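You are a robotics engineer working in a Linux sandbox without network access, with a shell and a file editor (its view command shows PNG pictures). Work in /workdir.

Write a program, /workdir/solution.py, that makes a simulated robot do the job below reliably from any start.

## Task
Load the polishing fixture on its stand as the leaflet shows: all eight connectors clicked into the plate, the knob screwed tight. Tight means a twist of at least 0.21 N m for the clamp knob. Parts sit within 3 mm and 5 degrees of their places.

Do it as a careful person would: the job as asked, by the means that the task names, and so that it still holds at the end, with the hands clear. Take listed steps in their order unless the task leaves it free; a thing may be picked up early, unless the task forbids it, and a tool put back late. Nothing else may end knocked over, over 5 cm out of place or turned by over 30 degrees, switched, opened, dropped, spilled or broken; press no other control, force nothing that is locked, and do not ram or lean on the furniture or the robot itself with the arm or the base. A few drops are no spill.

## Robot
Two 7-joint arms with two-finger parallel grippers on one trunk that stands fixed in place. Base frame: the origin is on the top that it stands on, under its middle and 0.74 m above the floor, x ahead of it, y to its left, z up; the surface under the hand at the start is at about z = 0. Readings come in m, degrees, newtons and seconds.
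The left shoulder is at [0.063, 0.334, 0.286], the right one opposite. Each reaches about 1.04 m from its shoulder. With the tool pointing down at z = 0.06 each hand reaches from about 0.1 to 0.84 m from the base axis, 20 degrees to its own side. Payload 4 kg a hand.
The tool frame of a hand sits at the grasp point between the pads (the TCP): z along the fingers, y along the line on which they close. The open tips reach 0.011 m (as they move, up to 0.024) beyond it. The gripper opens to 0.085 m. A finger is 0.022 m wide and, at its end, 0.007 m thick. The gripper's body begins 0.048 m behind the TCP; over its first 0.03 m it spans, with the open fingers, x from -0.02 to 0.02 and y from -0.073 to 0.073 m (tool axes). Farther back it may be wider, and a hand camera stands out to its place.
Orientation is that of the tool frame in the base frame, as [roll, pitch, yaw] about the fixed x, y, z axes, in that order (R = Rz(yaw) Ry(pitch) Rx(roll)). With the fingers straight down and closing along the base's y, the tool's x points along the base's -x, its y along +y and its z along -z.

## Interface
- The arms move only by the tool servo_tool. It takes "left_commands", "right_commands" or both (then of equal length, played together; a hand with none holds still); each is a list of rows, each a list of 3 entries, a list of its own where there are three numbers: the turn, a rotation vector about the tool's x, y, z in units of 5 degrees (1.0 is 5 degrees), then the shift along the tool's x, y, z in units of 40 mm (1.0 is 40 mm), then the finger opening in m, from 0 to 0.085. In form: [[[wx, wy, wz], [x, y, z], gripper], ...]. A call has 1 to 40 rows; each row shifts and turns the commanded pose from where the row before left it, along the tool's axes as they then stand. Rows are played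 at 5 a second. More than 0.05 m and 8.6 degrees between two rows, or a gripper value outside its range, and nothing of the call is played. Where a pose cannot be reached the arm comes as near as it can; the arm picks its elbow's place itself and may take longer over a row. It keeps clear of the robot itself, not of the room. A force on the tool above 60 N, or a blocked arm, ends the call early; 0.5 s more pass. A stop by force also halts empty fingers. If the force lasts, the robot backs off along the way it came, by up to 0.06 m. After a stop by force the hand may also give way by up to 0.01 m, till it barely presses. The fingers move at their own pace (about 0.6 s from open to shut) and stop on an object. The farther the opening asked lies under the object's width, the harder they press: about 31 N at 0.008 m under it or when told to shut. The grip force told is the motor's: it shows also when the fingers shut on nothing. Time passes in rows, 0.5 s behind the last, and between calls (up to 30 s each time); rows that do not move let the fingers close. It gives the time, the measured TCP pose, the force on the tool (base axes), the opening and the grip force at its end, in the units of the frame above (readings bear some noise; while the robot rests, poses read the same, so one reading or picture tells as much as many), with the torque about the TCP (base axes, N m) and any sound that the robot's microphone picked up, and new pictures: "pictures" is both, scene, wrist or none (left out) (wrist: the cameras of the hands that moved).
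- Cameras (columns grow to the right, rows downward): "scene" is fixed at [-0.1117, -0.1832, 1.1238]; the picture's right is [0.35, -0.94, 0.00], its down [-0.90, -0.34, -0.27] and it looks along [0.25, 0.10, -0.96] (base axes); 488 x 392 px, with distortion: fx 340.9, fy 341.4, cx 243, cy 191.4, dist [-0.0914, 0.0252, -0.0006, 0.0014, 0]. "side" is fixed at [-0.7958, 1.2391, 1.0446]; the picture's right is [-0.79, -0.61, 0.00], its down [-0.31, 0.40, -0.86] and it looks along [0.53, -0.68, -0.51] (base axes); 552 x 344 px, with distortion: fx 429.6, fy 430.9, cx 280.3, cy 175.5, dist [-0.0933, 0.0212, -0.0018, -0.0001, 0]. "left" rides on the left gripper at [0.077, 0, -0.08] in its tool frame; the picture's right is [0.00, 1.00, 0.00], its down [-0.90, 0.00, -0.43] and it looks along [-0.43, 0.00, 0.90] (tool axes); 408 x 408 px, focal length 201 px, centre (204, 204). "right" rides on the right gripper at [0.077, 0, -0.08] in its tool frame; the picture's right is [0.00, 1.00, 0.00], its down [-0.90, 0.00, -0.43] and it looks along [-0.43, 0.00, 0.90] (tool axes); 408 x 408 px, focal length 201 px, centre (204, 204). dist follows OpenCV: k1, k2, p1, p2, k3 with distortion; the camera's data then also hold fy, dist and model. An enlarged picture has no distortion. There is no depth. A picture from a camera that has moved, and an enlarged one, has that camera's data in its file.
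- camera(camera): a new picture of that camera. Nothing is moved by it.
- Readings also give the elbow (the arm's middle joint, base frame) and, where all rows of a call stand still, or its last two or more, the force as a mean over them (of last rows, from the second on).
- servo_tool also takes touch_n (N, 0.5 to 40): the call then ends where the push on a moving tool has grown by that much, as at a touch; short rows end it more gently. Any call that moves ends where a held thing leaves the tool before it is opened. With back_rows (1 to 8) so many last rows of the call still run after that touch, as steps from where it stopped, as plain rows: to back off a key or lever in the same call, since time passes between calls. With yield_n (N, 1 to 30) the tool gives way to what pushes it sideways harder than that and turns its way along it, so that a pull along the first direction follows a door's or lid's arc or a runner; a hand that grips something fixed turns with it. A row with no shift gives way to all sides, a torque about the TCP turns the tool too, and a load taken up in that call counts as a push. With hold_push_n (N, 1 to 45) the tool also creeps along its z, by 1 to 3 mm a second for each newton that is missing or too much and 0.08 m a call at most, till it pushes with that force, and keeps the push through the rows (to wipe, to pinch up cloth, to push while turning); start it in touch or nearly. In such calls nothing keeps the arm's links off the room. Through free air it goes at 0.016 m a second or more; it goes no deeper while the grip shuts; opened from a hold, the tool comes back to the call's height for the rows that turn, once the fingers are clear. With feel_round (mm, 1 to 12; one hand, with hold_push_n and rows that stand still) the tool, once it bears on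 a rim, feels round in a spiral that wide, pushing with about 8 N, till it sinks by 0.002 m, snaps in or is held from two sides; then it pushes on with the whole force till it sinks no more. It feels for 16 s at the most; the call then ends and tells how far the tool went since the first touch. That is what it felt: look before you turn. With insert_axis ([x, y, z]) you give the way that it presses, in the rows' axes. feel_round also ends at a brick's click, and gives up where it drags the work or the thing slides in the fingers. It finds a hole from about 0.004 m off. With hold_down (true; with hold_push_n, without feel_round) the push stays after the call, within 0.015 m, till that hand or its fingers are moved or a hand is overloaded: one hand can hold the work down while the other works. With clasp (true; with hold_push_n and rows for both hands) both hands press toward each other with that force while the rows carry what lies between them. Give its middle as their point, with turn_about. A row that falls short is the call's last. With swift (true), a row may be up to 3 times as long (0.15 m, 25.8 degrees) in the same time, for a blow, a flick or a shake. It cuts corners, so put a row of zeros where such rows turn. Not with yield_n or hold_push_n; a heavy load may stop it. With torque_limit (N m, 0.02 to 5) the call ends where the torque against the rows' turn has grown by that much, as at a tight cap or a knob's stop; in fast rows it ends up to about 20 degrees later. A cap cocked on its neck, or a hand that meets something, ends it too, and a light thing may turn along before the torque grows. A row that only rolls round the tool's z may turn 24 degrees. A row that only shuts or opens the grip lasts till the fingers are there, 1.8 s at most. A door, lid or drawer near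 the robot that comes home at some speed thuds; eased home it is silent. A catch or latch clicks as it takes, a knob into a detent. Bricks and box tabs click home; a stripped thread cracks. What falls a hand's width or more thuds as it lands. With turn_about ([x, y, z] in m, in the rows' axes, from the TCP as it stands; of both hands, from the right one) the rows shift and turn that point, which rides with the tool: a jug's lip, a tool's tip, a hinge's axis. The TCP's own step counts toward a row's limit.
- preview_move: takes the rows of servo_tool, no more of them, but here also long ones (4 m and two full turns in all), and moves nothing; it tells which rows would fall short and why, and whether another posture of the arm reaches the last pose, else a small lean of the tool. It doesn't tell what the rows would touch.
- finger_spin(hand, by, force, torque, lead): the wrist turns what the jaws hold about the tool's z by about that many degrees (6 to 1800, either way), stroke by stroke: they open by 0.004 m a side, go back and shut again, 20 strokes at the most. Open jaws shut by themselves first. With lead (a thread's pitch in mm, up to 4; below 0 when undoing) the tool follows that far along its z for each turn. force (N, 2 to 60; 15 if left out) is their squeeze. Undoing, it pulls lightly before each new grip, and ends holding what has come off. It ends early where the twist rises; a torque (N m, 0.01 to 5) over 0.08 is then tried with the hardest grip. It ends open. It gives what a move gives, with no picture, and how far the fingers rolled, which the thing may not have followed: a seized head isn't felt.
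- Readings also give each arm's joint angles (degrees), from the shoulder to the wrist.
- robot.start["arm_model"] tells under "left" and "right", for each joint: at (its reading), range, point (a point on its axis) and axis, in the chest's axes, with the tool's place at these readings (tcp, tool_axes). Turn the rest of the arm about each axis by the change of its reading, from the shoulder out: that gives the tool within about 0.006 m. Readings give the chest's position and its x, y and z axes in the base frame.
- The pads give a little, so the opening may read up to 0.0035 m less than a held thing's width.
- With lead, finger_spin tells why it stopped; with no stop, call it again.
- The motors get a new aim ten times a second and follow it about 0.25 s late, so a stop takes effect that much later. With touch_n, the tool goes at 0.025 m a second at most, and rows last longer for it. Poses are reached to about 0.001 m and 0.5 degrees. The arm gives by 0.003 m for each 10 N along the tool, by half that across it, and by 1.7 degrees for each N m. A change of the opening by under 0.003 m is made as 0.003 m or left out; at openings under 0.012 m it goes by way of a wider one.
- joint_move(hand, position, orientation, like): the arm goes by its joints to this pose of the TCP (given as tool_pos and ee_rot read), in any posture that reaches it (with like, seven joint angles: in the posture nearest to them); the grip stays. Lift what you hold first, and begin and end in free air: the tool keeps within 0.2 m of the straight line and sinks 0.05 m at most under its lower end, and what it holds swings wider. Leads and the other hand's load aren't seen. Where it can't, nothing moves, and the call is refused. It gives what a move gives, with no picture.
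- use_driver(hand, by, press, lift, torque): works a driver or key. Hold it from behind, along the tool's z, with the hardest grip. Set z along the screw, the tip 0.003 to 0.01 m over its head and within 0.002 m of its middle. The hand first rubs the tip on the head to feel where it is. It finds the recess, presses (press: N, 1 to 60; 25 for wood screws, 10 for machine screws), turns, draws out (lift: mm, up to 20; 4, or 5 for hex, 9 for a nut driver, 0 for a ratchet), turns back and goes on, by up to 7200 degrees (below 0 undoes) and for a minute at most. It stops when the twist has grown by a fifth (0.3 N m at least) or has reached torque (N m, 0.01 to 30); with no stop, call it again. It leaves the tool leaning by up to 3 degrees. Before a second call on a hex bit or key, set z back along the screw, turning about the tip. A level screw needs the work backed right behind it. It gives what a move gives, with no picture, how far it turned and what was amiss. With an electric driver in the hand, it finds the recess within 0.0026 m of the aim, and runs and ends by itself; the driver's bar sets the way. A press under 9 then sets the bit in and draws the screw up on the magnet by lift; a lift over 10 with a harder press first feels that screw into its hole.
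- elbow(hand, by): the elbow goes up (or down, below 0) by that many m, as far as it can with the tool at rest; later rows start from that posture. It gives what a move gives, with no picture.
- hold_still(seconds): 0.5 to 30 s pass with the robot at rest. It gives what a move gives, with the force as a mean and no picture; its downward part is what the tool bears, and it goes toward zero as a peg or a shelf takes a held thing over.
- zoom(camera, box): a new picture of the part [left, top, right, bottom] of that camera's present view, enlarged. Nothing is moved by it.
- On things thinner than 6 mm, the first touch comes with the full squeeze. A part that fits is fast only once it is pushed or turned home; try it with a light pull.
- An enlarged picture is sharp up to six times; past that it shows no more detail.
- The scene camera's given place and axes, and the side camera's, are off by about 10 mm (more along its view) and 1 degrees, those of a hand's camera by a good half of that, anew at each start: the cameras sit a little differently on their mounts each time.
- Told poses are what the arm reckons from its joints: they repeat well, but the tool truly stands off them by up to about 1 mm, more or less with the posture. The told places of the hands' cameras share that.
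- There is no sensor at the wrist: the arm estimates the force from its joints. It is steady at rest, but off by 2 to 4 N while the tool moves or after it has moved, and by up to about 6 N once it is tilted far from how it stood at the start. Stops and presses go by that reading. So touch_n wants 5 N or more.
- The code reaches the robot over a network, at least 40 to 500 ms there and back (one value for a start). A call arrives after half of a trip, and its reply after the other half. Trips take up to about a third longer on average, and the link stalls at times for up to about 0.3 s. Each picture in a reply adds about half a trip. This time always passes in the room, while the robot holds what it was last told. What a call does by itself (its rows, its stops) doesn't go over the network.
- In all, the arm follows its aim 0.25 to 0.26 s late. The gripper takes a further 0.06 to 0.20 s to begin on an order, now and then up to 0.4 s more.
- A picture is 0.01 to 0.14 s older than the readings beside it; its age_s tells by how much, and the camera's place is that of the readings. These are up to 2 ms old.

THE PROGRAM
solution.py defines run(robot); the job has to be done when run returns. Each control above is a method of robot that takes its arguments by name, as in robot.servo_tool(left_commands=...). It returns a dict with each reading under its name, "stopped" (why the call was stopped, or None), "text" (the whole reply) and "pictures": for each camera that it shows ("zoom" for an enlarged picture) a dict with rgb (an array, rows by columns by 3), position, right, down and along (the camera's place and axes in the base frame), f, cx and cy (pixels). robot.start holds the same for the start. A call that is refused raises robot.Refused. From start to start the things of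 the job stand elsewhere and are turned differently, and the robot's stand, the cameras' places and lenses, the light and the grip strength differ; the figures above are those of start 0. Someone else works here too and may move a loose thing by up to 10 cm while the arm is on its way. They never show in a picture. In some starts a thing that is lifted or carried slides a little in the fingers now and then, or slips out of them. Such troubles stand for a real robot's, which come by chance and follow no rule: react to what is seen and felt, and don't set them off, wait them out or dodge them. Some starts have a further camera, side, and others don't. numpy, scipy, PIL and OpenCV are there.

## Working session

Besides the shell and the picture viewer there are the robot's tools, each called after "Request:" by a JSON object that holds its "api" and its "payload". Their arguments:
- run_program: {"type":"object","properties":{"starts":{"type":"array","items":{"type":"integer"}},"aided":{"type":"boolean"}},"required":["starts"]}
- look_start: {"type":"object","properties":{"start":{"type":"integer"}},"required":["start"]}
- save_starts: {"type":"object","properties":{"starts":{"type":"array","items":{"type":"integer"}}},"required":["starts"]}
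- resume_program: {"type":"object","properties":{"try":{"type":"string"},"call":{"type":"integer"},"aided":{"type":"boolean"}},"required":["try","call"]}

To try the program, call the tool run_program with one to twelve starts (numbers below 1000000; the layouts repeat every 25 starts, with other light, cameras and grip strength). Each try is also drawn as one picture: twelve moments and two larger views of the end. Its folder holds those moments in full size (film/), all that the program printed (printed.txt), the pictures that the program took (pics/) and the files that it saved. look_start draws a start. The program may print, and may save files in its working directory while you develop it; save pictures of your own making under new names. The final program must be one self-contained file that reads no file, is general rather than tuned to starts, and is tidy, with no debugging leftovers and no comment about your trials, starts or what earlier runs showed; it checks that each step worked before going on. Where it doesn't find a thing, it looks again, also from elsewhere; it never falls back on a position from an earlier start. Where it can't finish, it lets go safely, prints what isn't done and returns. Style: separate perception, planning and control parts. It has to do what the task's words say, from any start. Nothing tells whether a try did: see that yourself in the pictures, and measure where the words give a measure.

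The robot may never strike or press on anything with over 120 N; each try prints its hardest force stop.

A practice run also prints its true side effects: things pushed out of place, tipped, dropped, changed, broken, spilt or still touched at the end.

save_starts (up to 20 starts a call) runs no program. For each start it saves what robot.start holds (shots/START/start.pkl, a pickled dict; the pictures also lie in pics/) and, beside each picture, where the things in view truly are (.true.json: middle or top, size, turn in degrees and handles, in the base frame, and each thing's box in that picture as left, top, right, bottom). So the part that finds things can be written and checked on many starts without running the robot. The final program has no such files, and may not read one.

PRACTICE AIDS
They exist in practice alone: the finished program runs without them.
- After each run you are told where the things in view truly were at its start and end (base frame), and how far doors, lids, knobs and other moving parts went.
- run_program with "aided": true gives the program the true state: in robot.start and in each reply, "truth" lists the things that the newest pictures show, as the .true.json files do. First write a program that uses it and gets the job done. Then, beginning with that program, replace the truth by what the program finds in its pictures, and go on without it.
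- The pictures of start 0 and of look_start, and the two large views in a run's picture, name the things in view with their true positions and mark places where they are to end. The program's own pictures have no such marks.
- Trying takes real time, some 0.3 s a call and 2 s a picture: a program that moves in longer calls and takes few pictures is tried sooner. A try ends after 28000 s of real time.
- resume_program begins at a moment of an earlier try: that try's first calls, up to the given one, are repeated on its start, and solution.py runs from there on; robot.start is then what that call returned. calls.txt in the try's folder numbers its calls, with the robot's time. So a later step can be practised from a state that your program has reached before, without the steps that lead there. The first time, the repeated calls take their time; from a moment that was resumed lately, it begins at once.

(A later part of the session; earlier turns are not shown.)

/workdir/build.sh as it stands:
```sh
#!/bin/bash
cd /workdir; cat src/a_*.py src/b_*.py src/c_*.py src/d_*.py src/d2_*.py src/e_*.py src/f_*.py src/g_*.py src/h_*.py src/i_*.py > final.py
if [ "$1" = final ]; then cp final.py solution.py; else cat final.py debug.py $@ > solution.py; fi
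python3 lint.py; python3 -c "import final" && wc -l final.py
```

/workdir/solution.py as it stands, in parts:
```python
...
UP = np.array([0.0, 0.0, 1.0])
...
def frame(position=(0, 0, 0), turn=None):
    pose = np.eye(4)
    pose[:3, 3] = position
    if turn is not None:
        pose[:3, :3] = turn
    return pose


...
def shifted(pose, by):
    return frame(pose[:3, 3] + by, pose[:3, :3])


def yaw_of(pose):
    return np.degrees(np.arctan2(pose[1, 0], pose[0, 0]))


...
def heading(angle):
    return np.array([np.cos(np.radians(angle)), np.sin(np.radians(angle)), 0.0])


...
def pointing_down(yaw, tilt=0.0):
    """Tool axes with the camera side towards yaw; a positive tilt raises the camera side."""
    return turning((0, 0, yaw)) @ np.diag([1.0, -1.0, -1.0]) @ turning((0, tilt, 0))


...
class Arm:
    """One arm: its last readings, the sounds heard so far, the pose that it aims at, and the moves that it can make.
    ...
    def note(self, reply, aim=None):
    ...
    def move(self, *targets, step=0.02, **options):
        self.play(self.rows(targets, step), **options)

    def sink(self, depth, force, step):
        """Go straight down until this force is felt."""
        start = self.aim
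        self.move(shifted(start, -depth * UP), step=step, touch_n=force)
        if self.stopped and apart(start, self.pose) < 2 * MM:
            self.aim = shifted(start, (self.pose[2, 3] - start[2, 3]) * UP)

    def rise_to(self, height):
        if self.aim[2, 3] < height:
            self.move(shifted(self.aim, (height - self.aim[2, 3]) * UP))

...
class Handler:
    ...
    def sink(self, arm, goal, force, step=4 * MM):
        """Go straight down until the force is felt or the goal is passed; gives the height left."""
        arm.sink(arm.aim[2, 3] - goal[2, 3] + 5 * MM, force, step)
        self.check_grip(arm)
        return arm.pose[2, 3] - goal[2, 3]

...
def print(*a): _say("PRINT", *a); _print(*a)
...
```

View /workdir/v/a.png

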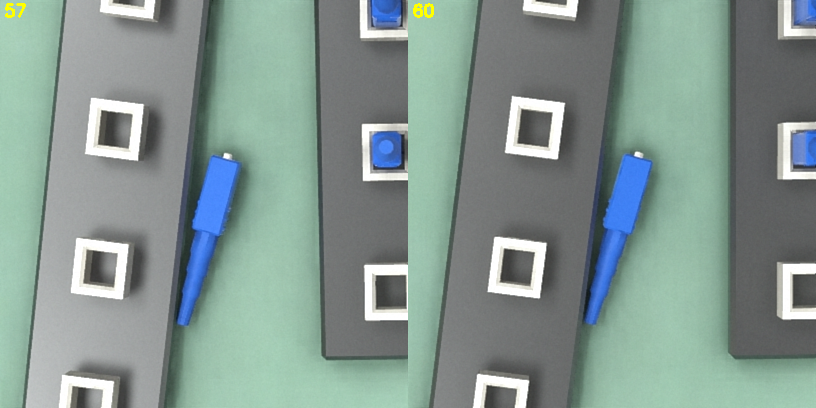

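```bash
cd /workdir && sed -n 150,166p runs/035_start93/calls.txt | cut -c1-150; awk '/^\[15[2-9] /,/^\[164 /' runs/035_start93/debug.txt | cut -c1-170; grep -n "def finger_reach" -A22 src/a_geom.py; grep -n "def pointing_down" -A5 src/a_geom.py; ls exp*.py
```

```text
150 219.9 s servo_tool
151 221.2 s servo_tool
152 223.2 s servo_tool
153 224.7 s servo_tool
154 226.1 s joint_move
155 227.9 s joint_move
156 228.2 s camera
157 228.5 s camera
158 228.9 s zoom
159 230.6 s joint_move
160 230.9 s camera
161 231.2 s camera
162 231.6 s zoom
163 241.4 s joint_move
164 241.6 s camera
165 242.0 s zoom
166 242.4 s preview_move
[152 t223]   servo l  [ 178.1 -262.6  184.8] F[-0.3  0.6 -0.7] g0.0 the held thing left the tool  
[152 t223] PLACE connector left (0, 0) c3 [ 236.76 -144.27   33.47] 
[153 t225]   servo l  [ 178.1 -262.6  184.8] F[-0.6  0.7 -1.1] g16.8   
[153 t225] PRINT Setback: the connector slipped out.
[154 t226]   joint l  [ 176.7 -261.7  191.5] F[-0.1  1.  -0.1] g16.8 dq1 q[77. 44. -3. 62.  2. 72. 10.]   
[155 t228]   joint l  [ 177.3 -253.9  273.4] F[1.1 0.8 0.1] g16.8 dq2 q[75. 27. -2. 80. -5. 53. 16.]   
[159 t231]   joint l  [ 257.9 -254.2  273.2] F[-1.   0.   1.3] g16.8 dq3 q[65. 31. -3. 75. -7. 56. 25.]   
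[162 t231]   silh#60,57 mid[ 235.82 -278.42    4.5 ] lean90 dir74 s0.85/1.00
[162 t231] PICK connector left (90, -15) c2 [ 178.33 -304.73    7.52]
[163 t241]   joint l  [ 178.5 -305.1  187.4] F[ 1.1 -0.1  2. ] g16.8 dq5 q[ 84.  59.  40.  40. -47.  96. -60.]   
[165 t241]   fit#62 connector holder [ 178.47 -325.67   -0.44] d[-0.07  0.06 -0.44] y90.7 s0.89/1.00
[167 t244]   servo l  [ 178.8 -304.7   96.6] F[ 0.1 -0.3  1.6] g16.8   
[168 t244]   fit#63 connector holder [ 178.68 -325.89   -0.32] d[ 0.21 -0.22 -0.32] y90.7 s0.88/1.00
[169 t248]   servo l {'touch_n': 9} [ 178.9 -304.7   49.6] F[-0.3 -1.   1.6] g16.8   
[170 t249]   servo l  [ 178.8 -304.7   50. ] F[-0.4 -1.2  1.8] g8.8   
[171 t251]   servo l  [ 178.8 -304.4  186.7] F[ 1.2 -1.   1.2] g8.8   
[171 t251] PLACE connector left (90, -15) c2 [210.64 -81.62  33.47] 
[172 t255]   joint l  [ 235.1 -167.1  173.5] F[-0.5  0.6  0.2] g8.8 dq0 q[66. 45. -3. 65. -4. 82.  4.]   
[173 t260]   joint l  [209.6 -81.3 187.2] F[-0.7  1.  -0.8] g8.8 dq1 q[ 50.  30. -44. 102.  41.  63.  68.]   
[174 t260]   held#64 connector d[ 0.44  0.06 -0.12] r[ 0.1   0.   -0.03] s0.70/0.65 at [209.43 -81.26 144.88]
[174 t260]   fit#64 polishing plate [254.98 -99.08  31.06] d[-0.05  0.81  1.06] y90.2 s0.92/0.92
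[176 t262]   servo l  [210.8 -81.6  99.9] F[-1.9  0.5  0. ] g8.8   
[177 t262]   held#65 connector d[-0.24 -0.02  0.07] r[-0.   -0.    0.02] s0.73/0.63 at [210.88 -81.44  57.58]
[177 t262]   fit#65 polishing plate [254.71 -99.57  30.53] d[-0.27 -0.49  0.53] y90.2 s0.95/0.62
[178 t264]   servo l  [211.  -81.4  92.6] F[-1.3  0.5  1. ] g8.8   
[179 t266]   servo l {'touch_n': 8} [210.6 -81.4  79.4] F[-1.7  0.3  0.5] g8.8 TOUCH  
[180 t268]   servo l  [210.8 -81.3  78.4] F[-3.4  1.3 11.7] g8.8   
[181 t269]   servo l  [210.6 -81.   76.6] F[-2.8  1.9 11.9] g8.8   
[182 t270]   servo l  [210.5 -81.   74.9] F[-3.1  1.1 13.5] g8.8  ['heard: snap'] 
[183 t271]   servo l  [210.5 -81.2  75. ] F[-1.1  0.6 -0.3] g8.8   
[184 t272]   servo l  [210.6 -81.2  75.2] F[-1.3  1.   1.8] g16.8   
[185 t274]   servo l  [210.7 -81.1 188.1] F[-1.4  2.2 -0.5] g16.8   
[186 t274] PICK connector left (0, 15) c17 [ 179.4  -388.88    7.68]
[187 t281]   joint l  [ 228.7 -251.2  194.7] F[-1.4  0.9 -0.2] g16.8 dq0 q[ 66.  42. -19.  70.  17.  64.  39.]   
[188 t283]   joint l  [ 178.2 -388.8  186.9] F[1.5 1.4 1. ] g16.8 dq1 q[79. 54. -1. 45. -2. 66. 10.]   
[190 t283]   fit#68 connector holder [ 178.14 -325.98   -0.11] d[-0.54 -0.09 -0.11] y90.7 s0.92/0.87
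[192 t286]   servo l  [ 179.5 -388.    97.7] F[-0.9  0.3  2.2] g16.8   
[193 t286]   fit#69 connector holder [ 179.14 -326.21    0.9 ] d[ 0.99 -0.24  0.9 ] y90.6 s0.93/0.58
[194 t289]   servo l {'touch_n': 9} [ 180.3 -388.    51.8] F[-0.4 -0.9  0.5] g16.8   
[195 t291]   servo l  [ 180.4 -388.    51.9] F[-0.3 -1.1  0.3] g8.0   
[196 t293]   servo l  [ 180.4 -387.8  188.2] F[-0.6 -0.3  0.5] g8.0   
[196 t293] PLACE connector left (0, 15) c2 [236.22 -55.28  33.53] 
[197 t294]   joint l  [ 203.6 -346.   196.1] F[-1.3 -0.8 -0.5] g8.0 dq2 q[79. 48.  3. 56. -3. 63. 18.]   
[198 t298]   joint l  [236.  -55.4 187.8] F[-0.2 -0.8  0.6] g8.0 dq4 q[ 92.  18.  41. 116. -31.  42.  58.]   
[199 t298]   held#70 connector d[-0.3  -0.   -0.08] r[-0.03 -0.    0.01] s0.53/0.38 at [235.86 -56.14 144.79]
[199 t298]   fit#70 polishing plate [254.78 -99.59  31.7 ] d[ 0.07 -0.01  1.7 ] y90.0 s0.95/1.08
[201 t301]   servo l  [236.7 -53.2 101.5] F[ 0.2 -0.5  1.2] g8.0   
[202 t301]   held#71 connector d[ 0.11 -0.    0.03] r[-0.06 -0.    0.02] s0.56/0.36 at [236.56 -54.13  58.49]
[202 t301]   fit#71 polishing plate [254.97 -99.29  30.76] d[0.19 0.29 0.76] y90.0 s0.90/0.99
[203 t302]   servo l  [236.6 -53.7  92.8] F[-0.7  0.1  0.9] g8.0   
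[204 t305]   servo l {'touch_n': 8} [236.9 -54.3  82.3] F[-0.8 -0.2  0.5] g8.0 TOUCH  
[205 t306]   servo l  [236.9 -54.   82.1] F[-1.6  1.3 13.1] g8.0   
[206 t307]   servo l  [237.  -53.8  81.3] F[-0.7  1.7 16.9] g8.0   
[207 t308]   servo l  [237.1 -53.7  80.9] F[-2.   0.4 18.5] g8.0   
[208 t310]   servo l  [236.7 -54.1  78.5] F[-1.7  0.  17.7] g8.0   
[209 t311]   servo l  [236.7 -53.9  76.6] F[-0.6  0.6 18.6] g8.0  ['heard: snap'] 
[210 t312]   servo l  [236.8 -54.2  76.6] F[ 0.1 -2.8 -1.1] g8.0   
[211 t313]   servo l  [237.1 -53.4  76.6] F[-1.3  0.3  0.5] g16.8   
[212 t315]   servo l  [236.8 -53.1 189. ] F[-0.8  0.8 -1.4] g16.8   
[213 t315] PICK connector left (90, 0) c17 [ 179.36 -347.21    8.9 ]
[214 t326]   joint l  [ 263.  -348.8  473.2] F[-0.7 -0.3  0.4] g16.8 dq2 q[ 75.  40. -13.  26.  22.  85. -68.]   
[215 t328]   joint l  [ 179.4 -346.8  185.8] F[0.2 0.7 0.4] g16.8 dq2 q[ 77.  64. -18.  24.  17.  94. -84.]   
[217 t328]   fit#74 connector holder [ 179.25 -324.44   -0.27] d[ 0.12  1.77 -0.27] y90.6 s0.94/1.00
[219 t331]   servo l  [ 179.4 -345.8   96.1] F[-1.4  0.1  0.9] g16.8   
[220 t331]   fit#75 connector holder [ 178.52 -325.86    0.57] d[-0.73 -1.42  0.57] y90.7 s0.97/1.00
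[221 t335]   servo l {'touch_n': 9} [ 178.5 -347.2   48.6] F[-0.3  0.8  1.9] g16.8   
[222 t336]   servo l  [ 178.4 -347.2   48.8] F[-0.4  0.8  2.1] g8.8   
[223 t338]   servo l  [ 178.2 -347.   185.9] F[-0.1  1.1 -0.5] g8.8   
[223 t338] PLACE connector left (90, 0) c3 [ 210.64 -117.69   33.76] 
[224 t340]   joint l  [ 191.8 -318.8  200.4] F[-1.2  0.9  0.5] g8.8 dq1 q[ 76.  55. -11.  40.  10.  85. -80.]   
[225 t343]   joint l  [ 210.5 -118.1  186.5] F[-0.7  0.3  0.5] g8.8 dq0 q[ 71.  29.  -0.  92.  -0.  60. -71.]   
[226 t343]   held#76 connector d[ 1.2   0.01 -0.  ] r[-0.01 -0.    0.01] s0.63/0.51 at [ 211.99 -118.18  146.27]
[226 t343]   fit#76 polishing plate [254.94 -99.62  30.93] d[-0.03 -0.33  0.93] y89.8 s0.95/1.09
[228 t346]   servo l  [ 208.9 -117.7   97.7] F[-0.2  0.9  1. ] g8.8   
[229 t346]   held#77 connector d[ 0.34 -0.18 -0.  ] r[-0.06  0.   -0.  ] s0.59/0.55 at [ 210.73 -117.54   57.47]
[229 t346]   fit#77 polishing plate [254.9  -99.35  30.56] d[-0.04  0.26  0.56] y89.8 s0.86/1.02
[230 t347]   servo l  [ 208.7 -117.8   90.7] F[-0.8  0.7  0.8] g8.8   
[231 t349]   servo l {'touch_n': 8} [ 209.4 -117.9   84.6] F[-0.8  0.4  1.6] g8.8 TOUCH  
[232 t367]   servo l {'hold_push_n': 9, 'feel_round': 3} [ 211.5 -118.2   76.6] F[1.8 2.4 8.9] g8.8  ['the left tool went since the first touch: [0.0022, -0.0004, -0.0047
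[233 t368]   servo l  [ 211.2 -118.1   76.5] F[2.9 0.7 7.5] g8.8   
[234 t369]   servo l  [ 210.9 -118.    73.9] F[ 1.3 -0.2 15.7] g8.8  ['heard: snap'] 
[235 t370]   servo l  [ 210.8 -118.2   73.9] F[3.6 1.4 7.7] g8.8   
[236 t372]   servo l  [ 210.7 -118.2   73.8] F[-0.2  0.6  0.3] g16.8   
[237 t374]   servo l  [ 209.  -117.3  181.6] F[-0.3  0.3 -0.8] g16.8   
[238 t374] PRINT Setback: no grasp brings the connector on.
[238 t374] PRINT Setback: no grasp brings the connector on.
[238 t374] PRINT Setback: no grasp brings the connector on.
[238 t374] PRINT Setback: no grasp brings the connector on.
[238 t374] PRINT Setback: no grasp brings the connector on.
[238 t374] PRINT Setback: no grasp brings the connector on.
[238 t374] PRINT Setback: no grasp brings the connector on.
[238 t374] PRINT Setback: no grasp brings the connector on.
[238 t374] PRINT Setback: no grasp brings the connector on.
[238 t374] PRINT Setback: no grasp brings the connector on.
[238 t374] PRINT Setback: no grasp brings the connector on.
[238 t374] PRINT Setback: no grasp brings the connector on.
[238 t374] PRINT Setback: no grasp brings the connector on.
[238 t374] PRINT Setback: no grasp brings the connector on.
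[238 t374] PRINT Setback: no grasp brings the connector on.
[238 t374] PRINT Setback: no grasp brings the connector on.
[238 t374] PRINT Setback: no grasp brings the connector on.
[238 t374] PRINT Setback: no grasp brings the connector on.
[238 t374] PRINT Setback: no grasp brings the connector on.
[238 t374] PRINT Setback: no grasp brings the connector on.
[238 t374] PRINT Setback: no grasp brings the connector on.
[238 t374] PRINT Stopped (Failure): too many setbacks in a row.
[239 t408]   joint l  [497.4 265.8 327.1] F[ 0.   0.5 -1.1] g16.8 dq0 q[  8.   9.   0.  94.  -0.  64. -35.]   
[240 t412]   joint l  [273.4 632.8 447.2] F[-0.9  1.  -1.7] g16.8 dq2 q[-53. -10.   2.  95.   0.  70.  -0.]   
[240 t412] PRINT Not done: the near four connectors, the boot guide, the large ring weight, the small ring weight, the clamp knob.
113:def finger_reach(gap):
114-    """How far the fingertips stand beyond the TCP."""
115-    return np.sqrt(57.15 ** 2 - (gap / 2 / MM - 5.6) ** 2) * MM - 32.35 * MM
116-
117-
118-def finger_boxes(gap):
119-    """The fingers, their links and the palm as boxes in the tool frame."""
120-    half, tip, shut = gap / 2 / MM, finger_reach(gap) / MM, 1 - gap / WIDEST
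121-    spans = [(11, (half, half + 7), (tip - 12, tip)), (11, (half, half + 14), (tip - 42, tip - 11)),
122-             (20, (0, 20), (-80, -48)), (20, (0, 40), (-80, -62))]
123-    for width, start, end in ((19.5, (half + 8.3, tip - 45.5), (13.2, -77)),
124-                              (14, (half + 25.7, tip - 51), (62 - 7 * shut, -87 + 24 * shut))):
125-        joints = np.linspace(start, end, 4)
126-        for ends in zip(joints, joints[1:]):
127-            spans.append((width, *zip(np.min(ends, axis=0) - 6.5, np.max(ends, axis=0) + 6.5)))
128-    return np.array([box((-width, width), side * np.array(y), z) for width, y, z in spans for side in (-1, 1)])
95:def pointing_down(yaw, tilt=0.0):
96-    """Tool axes with the camera side towards yaw; a positive tilt raises the camera side."""
97-    return turning((0, 0, yaw)) @ np.diag([1.0, -1.0, -1.0]) @ turning((0, tilt, 0))
98-
99-
100-def box(x, y, z):
exp.py
exp_drop2.py
```

```bash
cd /workdir && cp solution.py old/solution_034.py && cat > exp_drag.py <<'EOF'

def _run(robot):
    arm = Arm.__new__(Arm); arm.robot, arm.side, arm.opening, arm.heard = robot, "left", 0.0, ""
    arm.note(robot.start); y0 = yaw_of(arm.pose)
    def truth():
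        r = robot._r.camera(camera="left")
        c = [t for t in r["truth"] if t["name"].endswith("connector") and t["centre"][2] < .02]
        h = [(t["centre"], t["yaw"]) for t in r["truth"] if "far" in t["name"]]
        print("TRUTH", [(t["centre"], t["yaw"], t["tilt"]) for t in c], h); return c[0] if c else None
    mid = np.array([.2358, -.2784]); axis = 74
    for force, way, dist, hold in ((6, -90, .012, False), (6, 180, .02, True), (9, 0, .02, False), (5, 90, .008, False), (12, -90, .008, False)):
        t = truth()
        if t: 
            mid = np.array(t["centre"][:2]); axis += (t["yaw"] - axis + 45) % 90 - 45
        body = np.append(mid, 0) - .0145 * heading(axis) + .002 * heading(axis + 90) * (way == -90 and force == 6)
        turn = pointing_down(axis - 90 + 180 * (abs((axis - 90 - y0 + 180) % 360 - 180) > 90))
        arm.move(frame(body + .14 * UP, turn), frame(body + .045 * UP, turn))
        arm.sink(.02, force, .003)
        d = heading(axis - way) * dist
        if hold: arm.move(shifted(arm.aim, d), step=.004, hold_push_n=force)
        else:
            arm.move(shifted(arm.aim, -force * .0003 * UP)); arm.move(shifted(arm.aim, d), step=.004)
        print("moved", d)
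        arm.rise_to(.16)
    truth()
EOF
./build.sh exp_drag.py | tail -1
```

```text
2296 final.py
```

Request:
{"api": "resume_program", "payload": {"try": "035_start93", "call": 159, "aided": true}}

```text
start 93: the program ran to its end; ended at 279 s after 30 calls; force stops 0; side effects: none; picture: runs/036_start93/film.png
truly, at the start (base frame, m): polishing plate middle [0.119, 0.104, 0.047], turned 86.0 degrees; boot guide middle [0.356, 0.302, 0.015], turned -56.0 degrees; large ring weight middle [0.288, -0.469, 0.007], turned 99.0 degrees; small ring weight middle [0.434, -0.338, 0.007], turned -29.0 degrees; cured connector middle [0.178, -0.263, 0.036], turned -89.0 degrees; cured connector middle [0.179, -0.305, 0.036], turned -89.0 degrees; cured connector middle [0.179, -0.347, 0.036], turned -89.0 degrees; cured connector middle [0.18, -0.389, 0.036], turned -89.0 degrees; cured connector middle [0.271, -0.229, 0.036], turned -98.0 degrees; cured connector middle [0.266, -0.27, 0.036], turned -98.0 degrees; cured connector middle [0.26, -0.312, 0.036], turned -98.0 degrees; cured connector middle [0.255, -0.354, 0.036], turned -98.0 degrees; clamp knob middle [0.371, 0.132, 0.009], turned 177.0 degrees; leaflet middle [0.517, -0.065, 0.133], turned -89.0 degrees; leaflet middle [0.876, -0.18, 0.133], turned 90.0 degrees; far connector holder middle [0.263, -0.291, 0.009], turned -98.0 degrees
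truly, at the end (base frame, m): polishing plate middle [0.255, -0.099, 0.077], turned 90.0 degrees; boot guide middle [0.356, 0.302, 0.015], turned -56.0 degrees; large ring weight middle [0.288, -0.469, 0.007], turned 99.0 degrees; small ring weight middle [0.434, -0.338, 0.007], turned -29.0 degrees; cured connector middle [0.227, -0.275, 0.004], turned 164.0 degrees; cured connector middle [0.179, -0.305, 0.036], turned -89.0 degrees; cured connector middle [0.179, -0.347, 0.036], turned -89.0 degrees; cured connector middle [0.18, -0.389, 0.036], turned -89.0 degrees; cured connector middle [0.273, -0.055, 0.062], turned -90.0 degrees; cured connector middle [0.273, -0.144, 0.061], turned -90.0 degrees; cured connector middle [0.299, -0.081, 0.061], turned -90.0 degrees; cured connector middle [0.299, -0.118, 0.062], turned -90.0 degrees; clamp knob middle [0.371, 0.132, 0.009], turned 177.0 degrees; far connector holder middle [0.263, -0.291, 0.009], turned -98.0 degrees; near connector holder middle [0.179, -0.326, 0.009], turned -89.0 degrees; leaflet middle [0.517, -0.065, 0.133], turned -89.0 degrees
TRUTH [([0.236, -0.278, 0.004], 164.0, 90)] [([0.263, -0.291, 0.009], -98.0)]
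moved [-0.01  0.    0.  ]
TRUTH [([0.225, -0.274, 0.004], 164.0, 90)] [([0.263, -0.291, 0.009], -98.0)]
moved [-0.01 -0.02  0.  ]
TRUTH [([0.22, -0.292, 0.004], 164.0, 90)] [([0.263, -0.291, 0.009], -98.0)]
moved [0.01 0.02 0.  ]
TRUTH [([0.225, -0.273, 0.004], 164.0, 90)] [([0.263, -0.291, 0.009], -98.0)]
moved [ 0.01 -0.    0.  ]
TRUTH [([0.232, -0.274, 0.004], 164.0, 90)] [([0.263, -0.291, 0.009], -98.0)]
moved [-0.01  0.    0.  ]
TRUTH [([0.227, -0.275, 0.004], 164.0, 90)] [([0.263, -0.291, 0.009], -98.0)]
end {'calls': 24, 't': 278.5, 'pics': 0}
```

```bash
cd /workdir && cat build.sh && wc -l src/*.py && cat exp_drag.py
```

```text
#!/bin/bash
cd /workdir; cat src/a_*.py src/b_*.py src/c_*.py src/d_*.py src/d2_*.py src/e_*.py src/f_*.py src/g_*.py src/h_*.py src/i_*.py > final.py
if [ "$1" = final ]; then cp final.py solution.py; else cat final.py debug.py $@ > solution.py; fi
python3 lint.py; python3 -c "import final" && wc -l final.py
   128 src/a_geom.py
   209 src/b_view.py
   137 src/c_parts.py
   202 src/d2_conn.py
   170 src/d_search.py
    49 src/e_world.py
   279 src/f_arm.py
   389 src/g_plan.py
   189 src/h_control.py
   544 src/i_job.py
  2296 total

def _run(robot):
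    arm = Arm.__new__(Arm); arm.robot, arm.side, arm.opening, arm.heard = robot, "left", 0.0, ""
    arm.note(robot.start); y0 = yaw_of(arm.pose)
    def truth():
        r = robot._r.camera(camera="left")
        c = [t for t in r["truth"] if t["name"].endswith("connector") and t["centre"][2] < .02]
        h = [(t["centre"], t["yaw"]) for t in r["truth"] if "far" in t["name"]]
        print("TRUTH", [(t["centre"], t["yaw"], t["tilt"]) for t in c], h); return c[0] if c else None
    mid = np.array([.2358, -.2784]); axis = 74
    for force, way, dist, hold in ((6, -90, .012, False), (6, 180, .02, True), (9, 0, .02, False), (5, 90, .008, False), (12, -90, .008, False)):
        t = truth()
        if t: 
            mid = np.array(t["centre"][:2]); axis += (t["yaw"] - axis + 45) % 90 - 45
        body = np.append(mid, 0) - .0145 * heading(axis) + .002 * heading(axis + 90) * (way == -90 and force == 6)
        turn = pointing_down(axis - 90 + 180 * (abs((axis - 90 - y0 + 180) % 360 - 180) > 90))
        arm.move(frame(body + .14 * UP, turn), frame(body + .045 * UP, turn))
        arm.sink(.02, force, .003)
        d = heading(axis - way) * dist
        if hold: arm.move(shifted(arm.aim, d), step=.004, hold_push_n=force)
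        else:
            arm.move(shifted(arm.aim, -force * .0003 * UP)); arm.move(shifted(arm.aim, d), step=.004)
        print("moved", d)
        arm.rise_to(.16)
    truth()
```

```bash
cd /workdir && cat src/g_plan.py
```

```text
PATH_MARGIN = 15 * MM
MOST_LEAN, BENT = 35, 10
DICE = np.random.default_rng(0)


def line_points(start, end, step=2.5):
    return np.linspace(start, end, int(np.abs(end - start).max() / step) + 2)


def wrist_bend(joints):
    """How far the wrist is bent, up to what is enough: with a straight wrist, the robot finds no way to a stop."""
    return min(abs(joints[5]), BENT)


class PathSearch:
    """Joint paths with room to spare, by two trees that grow towards each other."""

    def __init__(self, space, gap, load, start, end):
        self.space, self.gap, self.load = space, gap, load
        self.ends = np.array([start, end])
        self.spare = space.room(self.ends, gap, load) - MM

    def free(self, joints):
        """Near its ends, a path may have as little room as they have.

        The wrist stays bent while it carries a part, and a heavy part mustn't be tipped far.
        """
        distances = np.abs(joints[:, None] - self.ends).max(axis=2)
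        margin = np.minimum(PATH_MARGIN, np.min(self.spare + distances * 0.4 * MM, axis=1))
        free = self.space.room(joints, self.gap, self.load) >= margin
        if self.load:
            free &= joints[:, 5] * np.sign(self.ends[0, 5]) > BENT / 2
        if self.load and self.load[0] is not CONNECTOR:
            poses = self.space.kinematics.forward(np.vstack([self.ends, joints]))[0] @ self.load[1]
            leans = np.array([lean_of(pose) for pose in poses])
            free &= leans[2:] < leans[:2].max() + MOST_LEAN
        return free

    def clear(self, start, end):
        points = line_points(start, end)
        return self.free(points[::5]).all() and self.free(points).all()

    def grow(self, tree, aim, most):
        """Grow the tree from its nearest node towards the aim; tells whether it got there."""
        path = min(tree, key=lambda path: np.linalg.norm(path[-1] - aim))
        points = line_points(path[-1], aim)
        reached = np.append(self.free(points[:most]), False).argmin()
        if reached > 2 or reached == len(points):
            tree.append(path + [points[reached - 1]])
        return reached == len(points)

    def shortened(self, path):
        for _ in range(3):
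            thirds = [np.linspace(start, end, 3, endpoint=False) for start, end in zip(path, path[1:])]
            points = np.vstack([*thirds, path[-1]])[::-1]
            path, index = [points[0]], 0
            while index < len(points) - 1:
                stops = [k for k in range(index + 2, len(points))
                         if wrist_bend(points[k]) == BENT or k == len(points) - 1]
                index = next((k for k in reversed(stops) if self.clear(points[index], points[k])), index + 1)
                path.append(points[index])
        return path[::-1]

    def find(self, rounds=400):
        start, end = self.ends
        if self.clear(start, end):
            return [start, end]
        trees = [[[start]], [[end]]]
        low, high = self.space.kinematics.limits.T + [[4], [-4]]
        for count in range(rounds):
            one, other = trees[count % 2], trees[1 - count % 2]
            aim = start + DICE.random() * (end - start) + DICE.normal(0, min(15 + count / 2, 70), 7)
            self.grow(one, np.clip(aim, low, high), 16)
            if self.grow(other, one[-1][-1], None):
                return self.shortened(trees[0][-1] + trees[1][-1][-2::-1])
        return None


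def in_legs(kinematics, path):
    """The path's stops, with more of them where the tool would stray far from the straight line."""
    stops = []
    for start, end in zip(path, path[1:]):
        track = kinematics.forward(np.linspace(start, end, 13))[0][:, :3, 3]
        strays = np.linalg.norm(track - np.linspace(track[0], track[-1], 13), axis=1).max() > 0.16
        sinks = track[:, 2].min() < track[[0, -1], 2].min() - 0.035
        middle = max((start + share * (end - start) for share in (0.5, 0.35, 0.65)), key=wrist_bend)
        stops += in_legs(kinematics, [start, middle, end]) if strays or sinks else [end]
    return stops


@dataclass(frozen=True)
class Grasp:
    """The tool's pose in the frame of a part, and the fingers' gap when they hold the part and when they pass it.

    Grasps of one way hold the part alike, but for a turn that leaves it looking the same.
    One with slack may be tried with that much less room than others need.
    """
    way: tuple
    pose: np.ndarray
    width: float
    opening: float
    cost: float = 0
    slack: float = 0


@dataclass(frozen=True)
class Grip:
    """How a kind is held, in mm: its widths along y and x, the height of the fingertips over its bottom,
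    and how much wider than it the fingers open."""
    widths: tuple
    tips: float
    spare: float

    def grasp(self, yaw, tilt, period):
        """Tilted fingers take the part near their lower corner."""
        turn, width = pointing_down(yaw, tilt), self.widths[yaw // 90 % len(self.widths)] * MM
        on_tips = -6 * MM * np.sign(tilt), 0, finger_reach(width)
        pose = frame((self.tips + 2.5 * abs(turn[2, 0])) * MM * UP - turn @ on_tips, turn)
        return Grasp((yaw % (period or 1), tilt), pose, width, (max(self.widths) + self.spare) * MM, TILT_COSTS[tilt])

    def grasps(self, period):
        yaws = range(0, 360, 15 if len(self.widths) == 1 else 90)
        return [self.grasp(yaw, tilt, period) for yaw in yaws for tilt in TILT_COSTS]


GRIPS = {PLATE: Grip((12,), 41, 24), CONNECTOR: Grip((8, 9), 16, 8), GUIDE: Grip((30,), 8, 14),
         LARGE_RING: Grip((56,), 4, 14), SMALL_RING: Grip((42,), 3.5, 14), KNOB: Grip((32,), 3.5, 14)}
TILT_COSTS = {0: 0, 15: 6, -15: 8, 30: 14, -30: 18, 45: 28}
HOVER = 0.145
ARM_CHANGE_COST = 7
LYING, FALLEN_LEAN = frame((27 * MM, 0, 4 * MM), turning((0, -90, 0))), 20


def is_fallen(part):
    return part.kind is CONNECTOR and part.carrier is None and lean_of(part.pose) > FALLEN_LEAN


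def lying_on(spots):
    """Seats in which a connector lies on these spots, pointing either way."""
    return [Thing(CONNECTOR, spot.pose @ upright(0, 0, 0, yaw) @ LYING) for spot in spots for yaw in (0, 180)]


def side_grasps(tilt, along, aside=0):
    """Grasps across a lying connector: the fingers begin this many mm from its foot, and off its middle."""
    turn, width = pointing_down(180 * (tilt > 0), tilt), np.interp(along, (25, 55), (8, 3.6)) * MM
    tips = np.array([1 + 11 * abs(turn[0, 0]), aside, along + 11 * abs(turn[2, 0])]) * MM
    pose = frame(tips - turn[:, 2] * finger_reach(width), turn)
    return [Grasp((tilt, along, aside), upright(0, 0, 0, roll) @ pose, width, 17 * MM) for roll in range(0, 360, 90)]


def end_grasps(tilt, aside):
    """Grasps on the two ends of a lying connector, this many mm off the middle of the pads."""
    turn, length = turning((0, 0, tilt)) @ np.array([[0, 0, -1], [1, 0, 0], [0, -1, 0]]), CONNECTOR.size[2] * MM
    tips, opening = np.array([1 + 11 * abs(turn[0, 0]), aside, 0]) * MM + length / 2 * UP, length + 8 * MM
    pose = frame(tips - turn[:, 2] * finger_reach(opening), turn)
    return [Grasp((tilt, aside, yaw), upright(0, 0, 0, roll) @ pose @ upright(0, 0, 0, yaw), length, opening)
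            for roll in range(0, 360, 90) for yaw in (0, 180)]


RIGHTING_WAYS = [(-35, 3), (52, 3), (62, 3)]
SHIFTING_WAYS = [(-55, 3), (-75, 3), (-90, 3), (90, 3), (-120, 3), (120, 3), (-105, 12), (75, 12),
                 (-70, 22), (-95, 22), (100, 22), (-125, 22), (-85, -10), (95, -10)]
NARROW_WAYS = [*itertools.product((-65, -90, 90), (-10, 3), (-2.5, 2.5)),
               *itertools.product((-90, 90, -120, 120), (22, 40), (-2.5, 2.5)),
               *[(*way, aside) for way in ((-120, 3), (120, 3), (-65, 22)) for aside in (-2.5, 2.5)]]
END_WAYS = [(0, 0), (0, -8), (0, 8), (20, -7), (-20, 7)]
FALLEN_GRASPS = [grasp for way in RIGHTING_WAYS + SHIFTING_WAYS for grasp in side_grasps(*way)]
FREEING_GRASPS = [[replace(grasp, slack=2.5 * MM) for way in ways for grasp in family(*way)]
                  for family, ways in ((side_grasps, NARROW_WAYS), (end_grasps, END_WAYS))]


def can_seat(kind, grasp):
    """The knob is spun about the tool's axis, so it has to be held straight."""
    return kind is not KNOB or lean_of(grasp.pose) > 177


def is_seatable(held):
    """Whether a part that may have slid is still held well enough to be pushed or screwed home."""
    if held.kind is CONNECTOR:
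        tips = apply(inverse(held.place), [(side * 6 * MM, 0, finger_reach(8 * MM)) for side in (-1, 1)])
        return 12 * MM < tips[:, 2].min() < 23.5 * MM and np.hypot(*tips[:, :2].mean(axis=0)) < 8 * MM
    return held.kind is not KNOB or (lean_of(held.place) > 177 and np.hypot(*held.place[:2, 3]) < 2 * MM)


def rise_over(pose):
    """How far a part is lifted from this pose before it travels."""
    return max(HOVER - pose[2, 3], 0.06)


@dataclass
class Stance:
    """A way to come down on a part or a seat: the grasp, the joint angles above it and the cost."""
    target: Thing
    grasp: Grasp
    joints: np.ndarray
    cost: float


@dataclass
class Transfer:
    arm: object
    pick: Stance
    place: Stance
    cost: float


def stances(space, targets, grasps, shunned):
    """The few cheapest stances for each target, grasp and side to which the wrist bends, but for the shunned ones."""
    keys = [(target, grasp) for target in targets for grasp in grasps if target.pose[2] @ grasp.pose[:, 2] < -0.4]
    if not keys:
        return []
    tools = np.array([target.pose @ grasp.pose for target, grasp in keys])
    backs = np.outer([rise_over(target.pose) for target, _ in keys], UP)
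    costs, joints = space.approaches(tools, backs, grasps[0].opening, grasps[0].slack)
    for posture in shunned:
        costs[np.abs(joints - posture).max(axis=2) < 20] = np.inf
    costs, joints = costs.reshape(len(keys), 2, -1), joints.reshape(len(keys), 2, -1, 7)
    ranks = np.argsort(np.argsort(costs))
    return [Stance(*keys[at[0]], joints[at], costs[at]) for at in zip(*np.nonzero((ranks < 4) & np.isfinite(costs)))]


def pair_up(arm, picks, places, extra):
    """The cheapest transfer for each pair of part and seat that one grasp can join, with the wrist bent to one side."""
    def table(group):
        rows = [(id(one.target), ways.index(one.grasp.way), one.joints, one.cost) for one in group]
        return [np.array(column) for column in zip(*rows)]

    if not picks or not places:
        return []
    ways = list({one.grasp.way for one in picks + places})
    parts, part_ways, above, costs = table(picks)
    seats, seat_ways, above_seat, seat_costs = table(places)
    costs = costs + travel_time(arm.joints, above) + [pick.grasp.cost + extra for pick in picks]
    rows, columns = np.nonzero((part_ways[:, None] == seat_ways) & (np.outer(above[:, 5], above_seat[:, 5]) > 0))
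    totals = costs[rows] + seat_costs[columns] + travel_time(above[rows], above_seat[columns])
    order = np.argsort(totals)
    firsts = np.unique(np.column_stack([parts[rows], seats[columns]])[order], axis=0, return_index=True)[1]
    return [Transfer(arm, picks[rows[k]], places[columns[k]], totals[k]) for k in order[firsts]]


def cheapest(transfers, part=None, seat=None):
    fitting = [one for one in transfers if part in (None, one.pick.target) and seat in (None, one.place.target)]
    return min(fitting, key=lambda transfer: transfer.cost, default=None)


REST = np.array([-55, -10, 0, 95, 0, 70, 0.0])
REGRASP_COST = 60


class Planner:
    """Chooses hands, grasps and paths. Of an arm it reads the kinematics, joints, gap and shunned postures."""

    def __init__(self, world, arms):
        self.world, self.arms = world, arms

    def other(self, arm):
        return next(other for other in self.arms if other is not arm)

    def obstacles(self, without=(), seats=()):
        things = [thing for thing in [*self.world.things, *seats]
                  if thing not in without and thing.carrier not in self.arms]
        walls = [] if self.world.partition is None else [moved_balls(self.world.partition, PARTITION)]
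        return np.vstack([MAST, *walls, *[moved_balls(thing.pose, BODIES[thing.kind]) for thing in things]])

    def space(self, arm, without=(), seats=(), other_joints=REST, floor=0.0):
        other = arm_balls(self.other(arm).kinematics, other_joints, self.other(arm).gap)
        return Space(arm.kinematics, np.vstack([self.obstacles(without, seats), other]), floor)

    def picks(self, arm, parts, grasps):
        return [stance for part in parts for stance in stances(self.space(arm, [part]), [part], grasps, arm.shunned)]

    def places(self, arm, seats, grasps, part):
        """Each seat in the fixture is taken to be the last of them that is filled."""
        if not any(seat.carrier for seat in seats):
            return stances(self.space(arm, [part]), seats, grasps, arm.shunned)
        return [stance for seat in seats
                for stance in stances(self.space(arm, [seat, part], seats), [seat], grasps, arm.shunned)]

    def transfers(self, parts, seats, grasps, busy):
        found = []
        for arm in self.arms:
            picks = self.picks(arm, parts, grasps)
            ways = {pick.grasp.way for pick in picks}
            places = self.places(arm, seats, [grasp for grasp in grasps if grasp.way in ways], parts[0])
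            found += pair_up(arm, picks, places, ARM_CHANGE_COST * (arm is not busy))
        return found

    def free_spots(self, kind, near, count=8):
        """Seats on the bare mat, near a pose and well away from everything."""
        obstacles = np.vstack([self.obstacles(), *[column_balls(arm.kinematics) for arm in self.arms]])
        obstacles = obstacles[obstacles[:, 2] < 0.3]
        steps = np.arange(-0.36, 0.37, 0.02)
        spots = near[:2, 3] + np.array(list(itertools.product(steps, steps)))
        mat = self.world.mat.astype(np.float32)
        room = np.array([min(np.min(np.linalg.norm(obstacles[:, :2] - spot, axis=1) - obstacles[:, 3]),
                             cv2.pointPolygonTest(mat, tuple(spot), True) - 0.04) for spot in spots]) - kind.radius
        merit = np.where(room > 0.03, np.minimum(room, 0.06) - 0.15 * np.hypot(*(spots - near[:2, 3]).T), -np.inf)
        seats, yaws = [], [0] if kind.is_round else range(0, 180, 45)
        for _ in range(count):
            if np.isfinite(merit.max()):
                spot = spots[merit.argmax()]
                seats += [Thing(kind, upright(*spot, 0, yaw_of(near) + yaw)) for yaw in yaws]
                merit[np.hypot(*(spots - spot).T) < 0.07] = -np.inf
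        return seats

    def by_way_of(self, spots, part, seats, grasps, busy):
        """The first half of a transfer that changes its grasp or its hand at one of the free spots."""
        there, onward = [], []
        seating = [grasp for grasp in grasps if can_seat(part.kind, grasp)]
        for arm in self.arms:
            at_spots = self.places(arm, spots, grasps, part)
            there += pair_up(arm, self.picks(arm, [part], grasps), at_spots, ARM_CHANGE_COST * (arm is not busy))
            onward += pair_up(arm, at_spots, self.places(arm, seats, seating, part), 0)
        halves = [(cheapest(there, seat=spot), cheapest(onward, part=spot)) for spot in spots]
        return cheapest([replace(one, cost=one.cost + other.cost) for one, other in halves if one and other])

    def righting(self, part, busy):
        """The transfer that stands a fallen connector on a free spot, or else lays it down where that can be done."""
        standing = self.free_spots(CONNECTOR, upright(*part.pose[:2, 3]))
        lying = lying_on(standing)
        return (cheapest(self.transfers([part], standing, FALLEN_GRASPS, busy))
                or self.by_way_of(lying, part, standing, FALLEN_GRASPS, busy)
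                or cheapest([one for grasps in FREEING_GRASPS for one in self.transfers([part], lying, grasps, busy)]))

    def matching(self, parts, seats, busy):
        """Match the parts to the seats, and give the cheapest transfer that brings one of them on."""
        kind = parts[0].kind
        grasps = GRIPS[kind].grasps(kind.period)
        direct = self.transfers(parts, seats, [grasp for grasp in grasps if can_seat(kind, grasp)], busy)
        best = [[cheapest(direct, part, seat) for seat in seats] for part in parts]
        costs = np.array([[one.cost if one else REGRASP_COST for one in row] for row in best])
        for row, column in sorted(zip(*linear_sum_assignment(costs)), key=lambda pair: costs[pair]):
            part, seat, transfer = parts[row], seats[column], best[row][column]
            transfer = transfer or self.by_way_of(self.free_spots(kind, seat.pose), part, [seat], grasps, busy)
            if transfer:
                return transfer
        return cheapest(direct)

    def next_transfer(self, parts, seats, busy):
        """A fallen connector is stood up first; if it is hemmed in, the others make room for it."""
        for part in filter(is_fallen, parts):
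            if transfer := self.righting(part, busy):
                return transfer
        standing = [part for part in parts if not is_fallen(part)]
        return self.matching(standing, seats, busy) if standing else None

    def onward(self, arm, part, grasp, seats):
        """The cheapest stance that sets down a part as it is held now: in one of the seats, or else on a free spot."""
        def at(targets, period):
            turns = [upright(0, 0, 0, yaw) for yaw in range(0, 360, period or 15)]
            grasps = [replace(grasp, pose=turn @ inverse(part.place)) for turn in turns]
            return [one for one in self.places(arm, targets, grasps, part) if one.joints[5] * arm.joints[5] > 0]

        found = at(seats, part.kind.period) if is_seatable(part) else []
        if not found:
            spots = self.free_spots(part.kind, upright(*part.pose[:2, 3]))
            found = at(spots, part.kind.period) or at(lying_on(spots) if part.kind is CONNECTOR else [], 90)
        return min(found, key=lambda stance: stance.cost + travel_time(arm.joints, stance.joints), default=None)

    def floor(self):
        """How high the hand travels: over all parts, and over everything while the bench isn't known."""
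        return 0.35 if self.world.partition is None else 0.105

    def viewpoint(self, point, busy):
        """An arm and joint angles from which its camera looks down on the point, or None."""
        turns = [pointing_down(yaw, tilt) for yaw in range(0, 360, 30) for tilt in (0, 20, -15)]
        heights = self.floor() + np.array([0.17, 0.27])
        sights = [(turn, turn @ SIGHT_LINE[:3, 2], height) for turn in turns for height in heights]
        tools = np.array([frame(point - sight * height / -sight[2] - turn @ SIGHT_LINE[:3, 3], turn)
                          for turn, sight, height in sights])
        best = np.inf, None
        for arm in self.arms:
            space = self.space(arm, floor=self.floor() + 0.02)
            costs, joints = space.approaches(tools, np.zeros((len(tools), 3)), arm.gap)
            costs += travel_time(arm.joints, joints) + ARM_CHANGE_COST * (arm is not busy)
            for posture in arm.shunned:
                costs[np.abs(joints - posture).max(axis=2) < 20] = np.inf
            if costs.min() < best[0]:
                best = costs.min(), (arm, joints[np.unravel_index(costs.argmin(), costs.shape)])
        return best[1]

    def path(self, arm, goal):
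        """Stops on the way to the goal's joint angles, or None."""
        load = next(((thing.kind, thing.place) for thing in self.world.on(arm)), None)
        space = self.space(arm, other_joints=self.other(arm).joints, floor=self.floor())
        path = PathSearch(space, arm.gap, load, arm.joints, goal).find()
        return path and in_legs(arm.kinematics, path)
```

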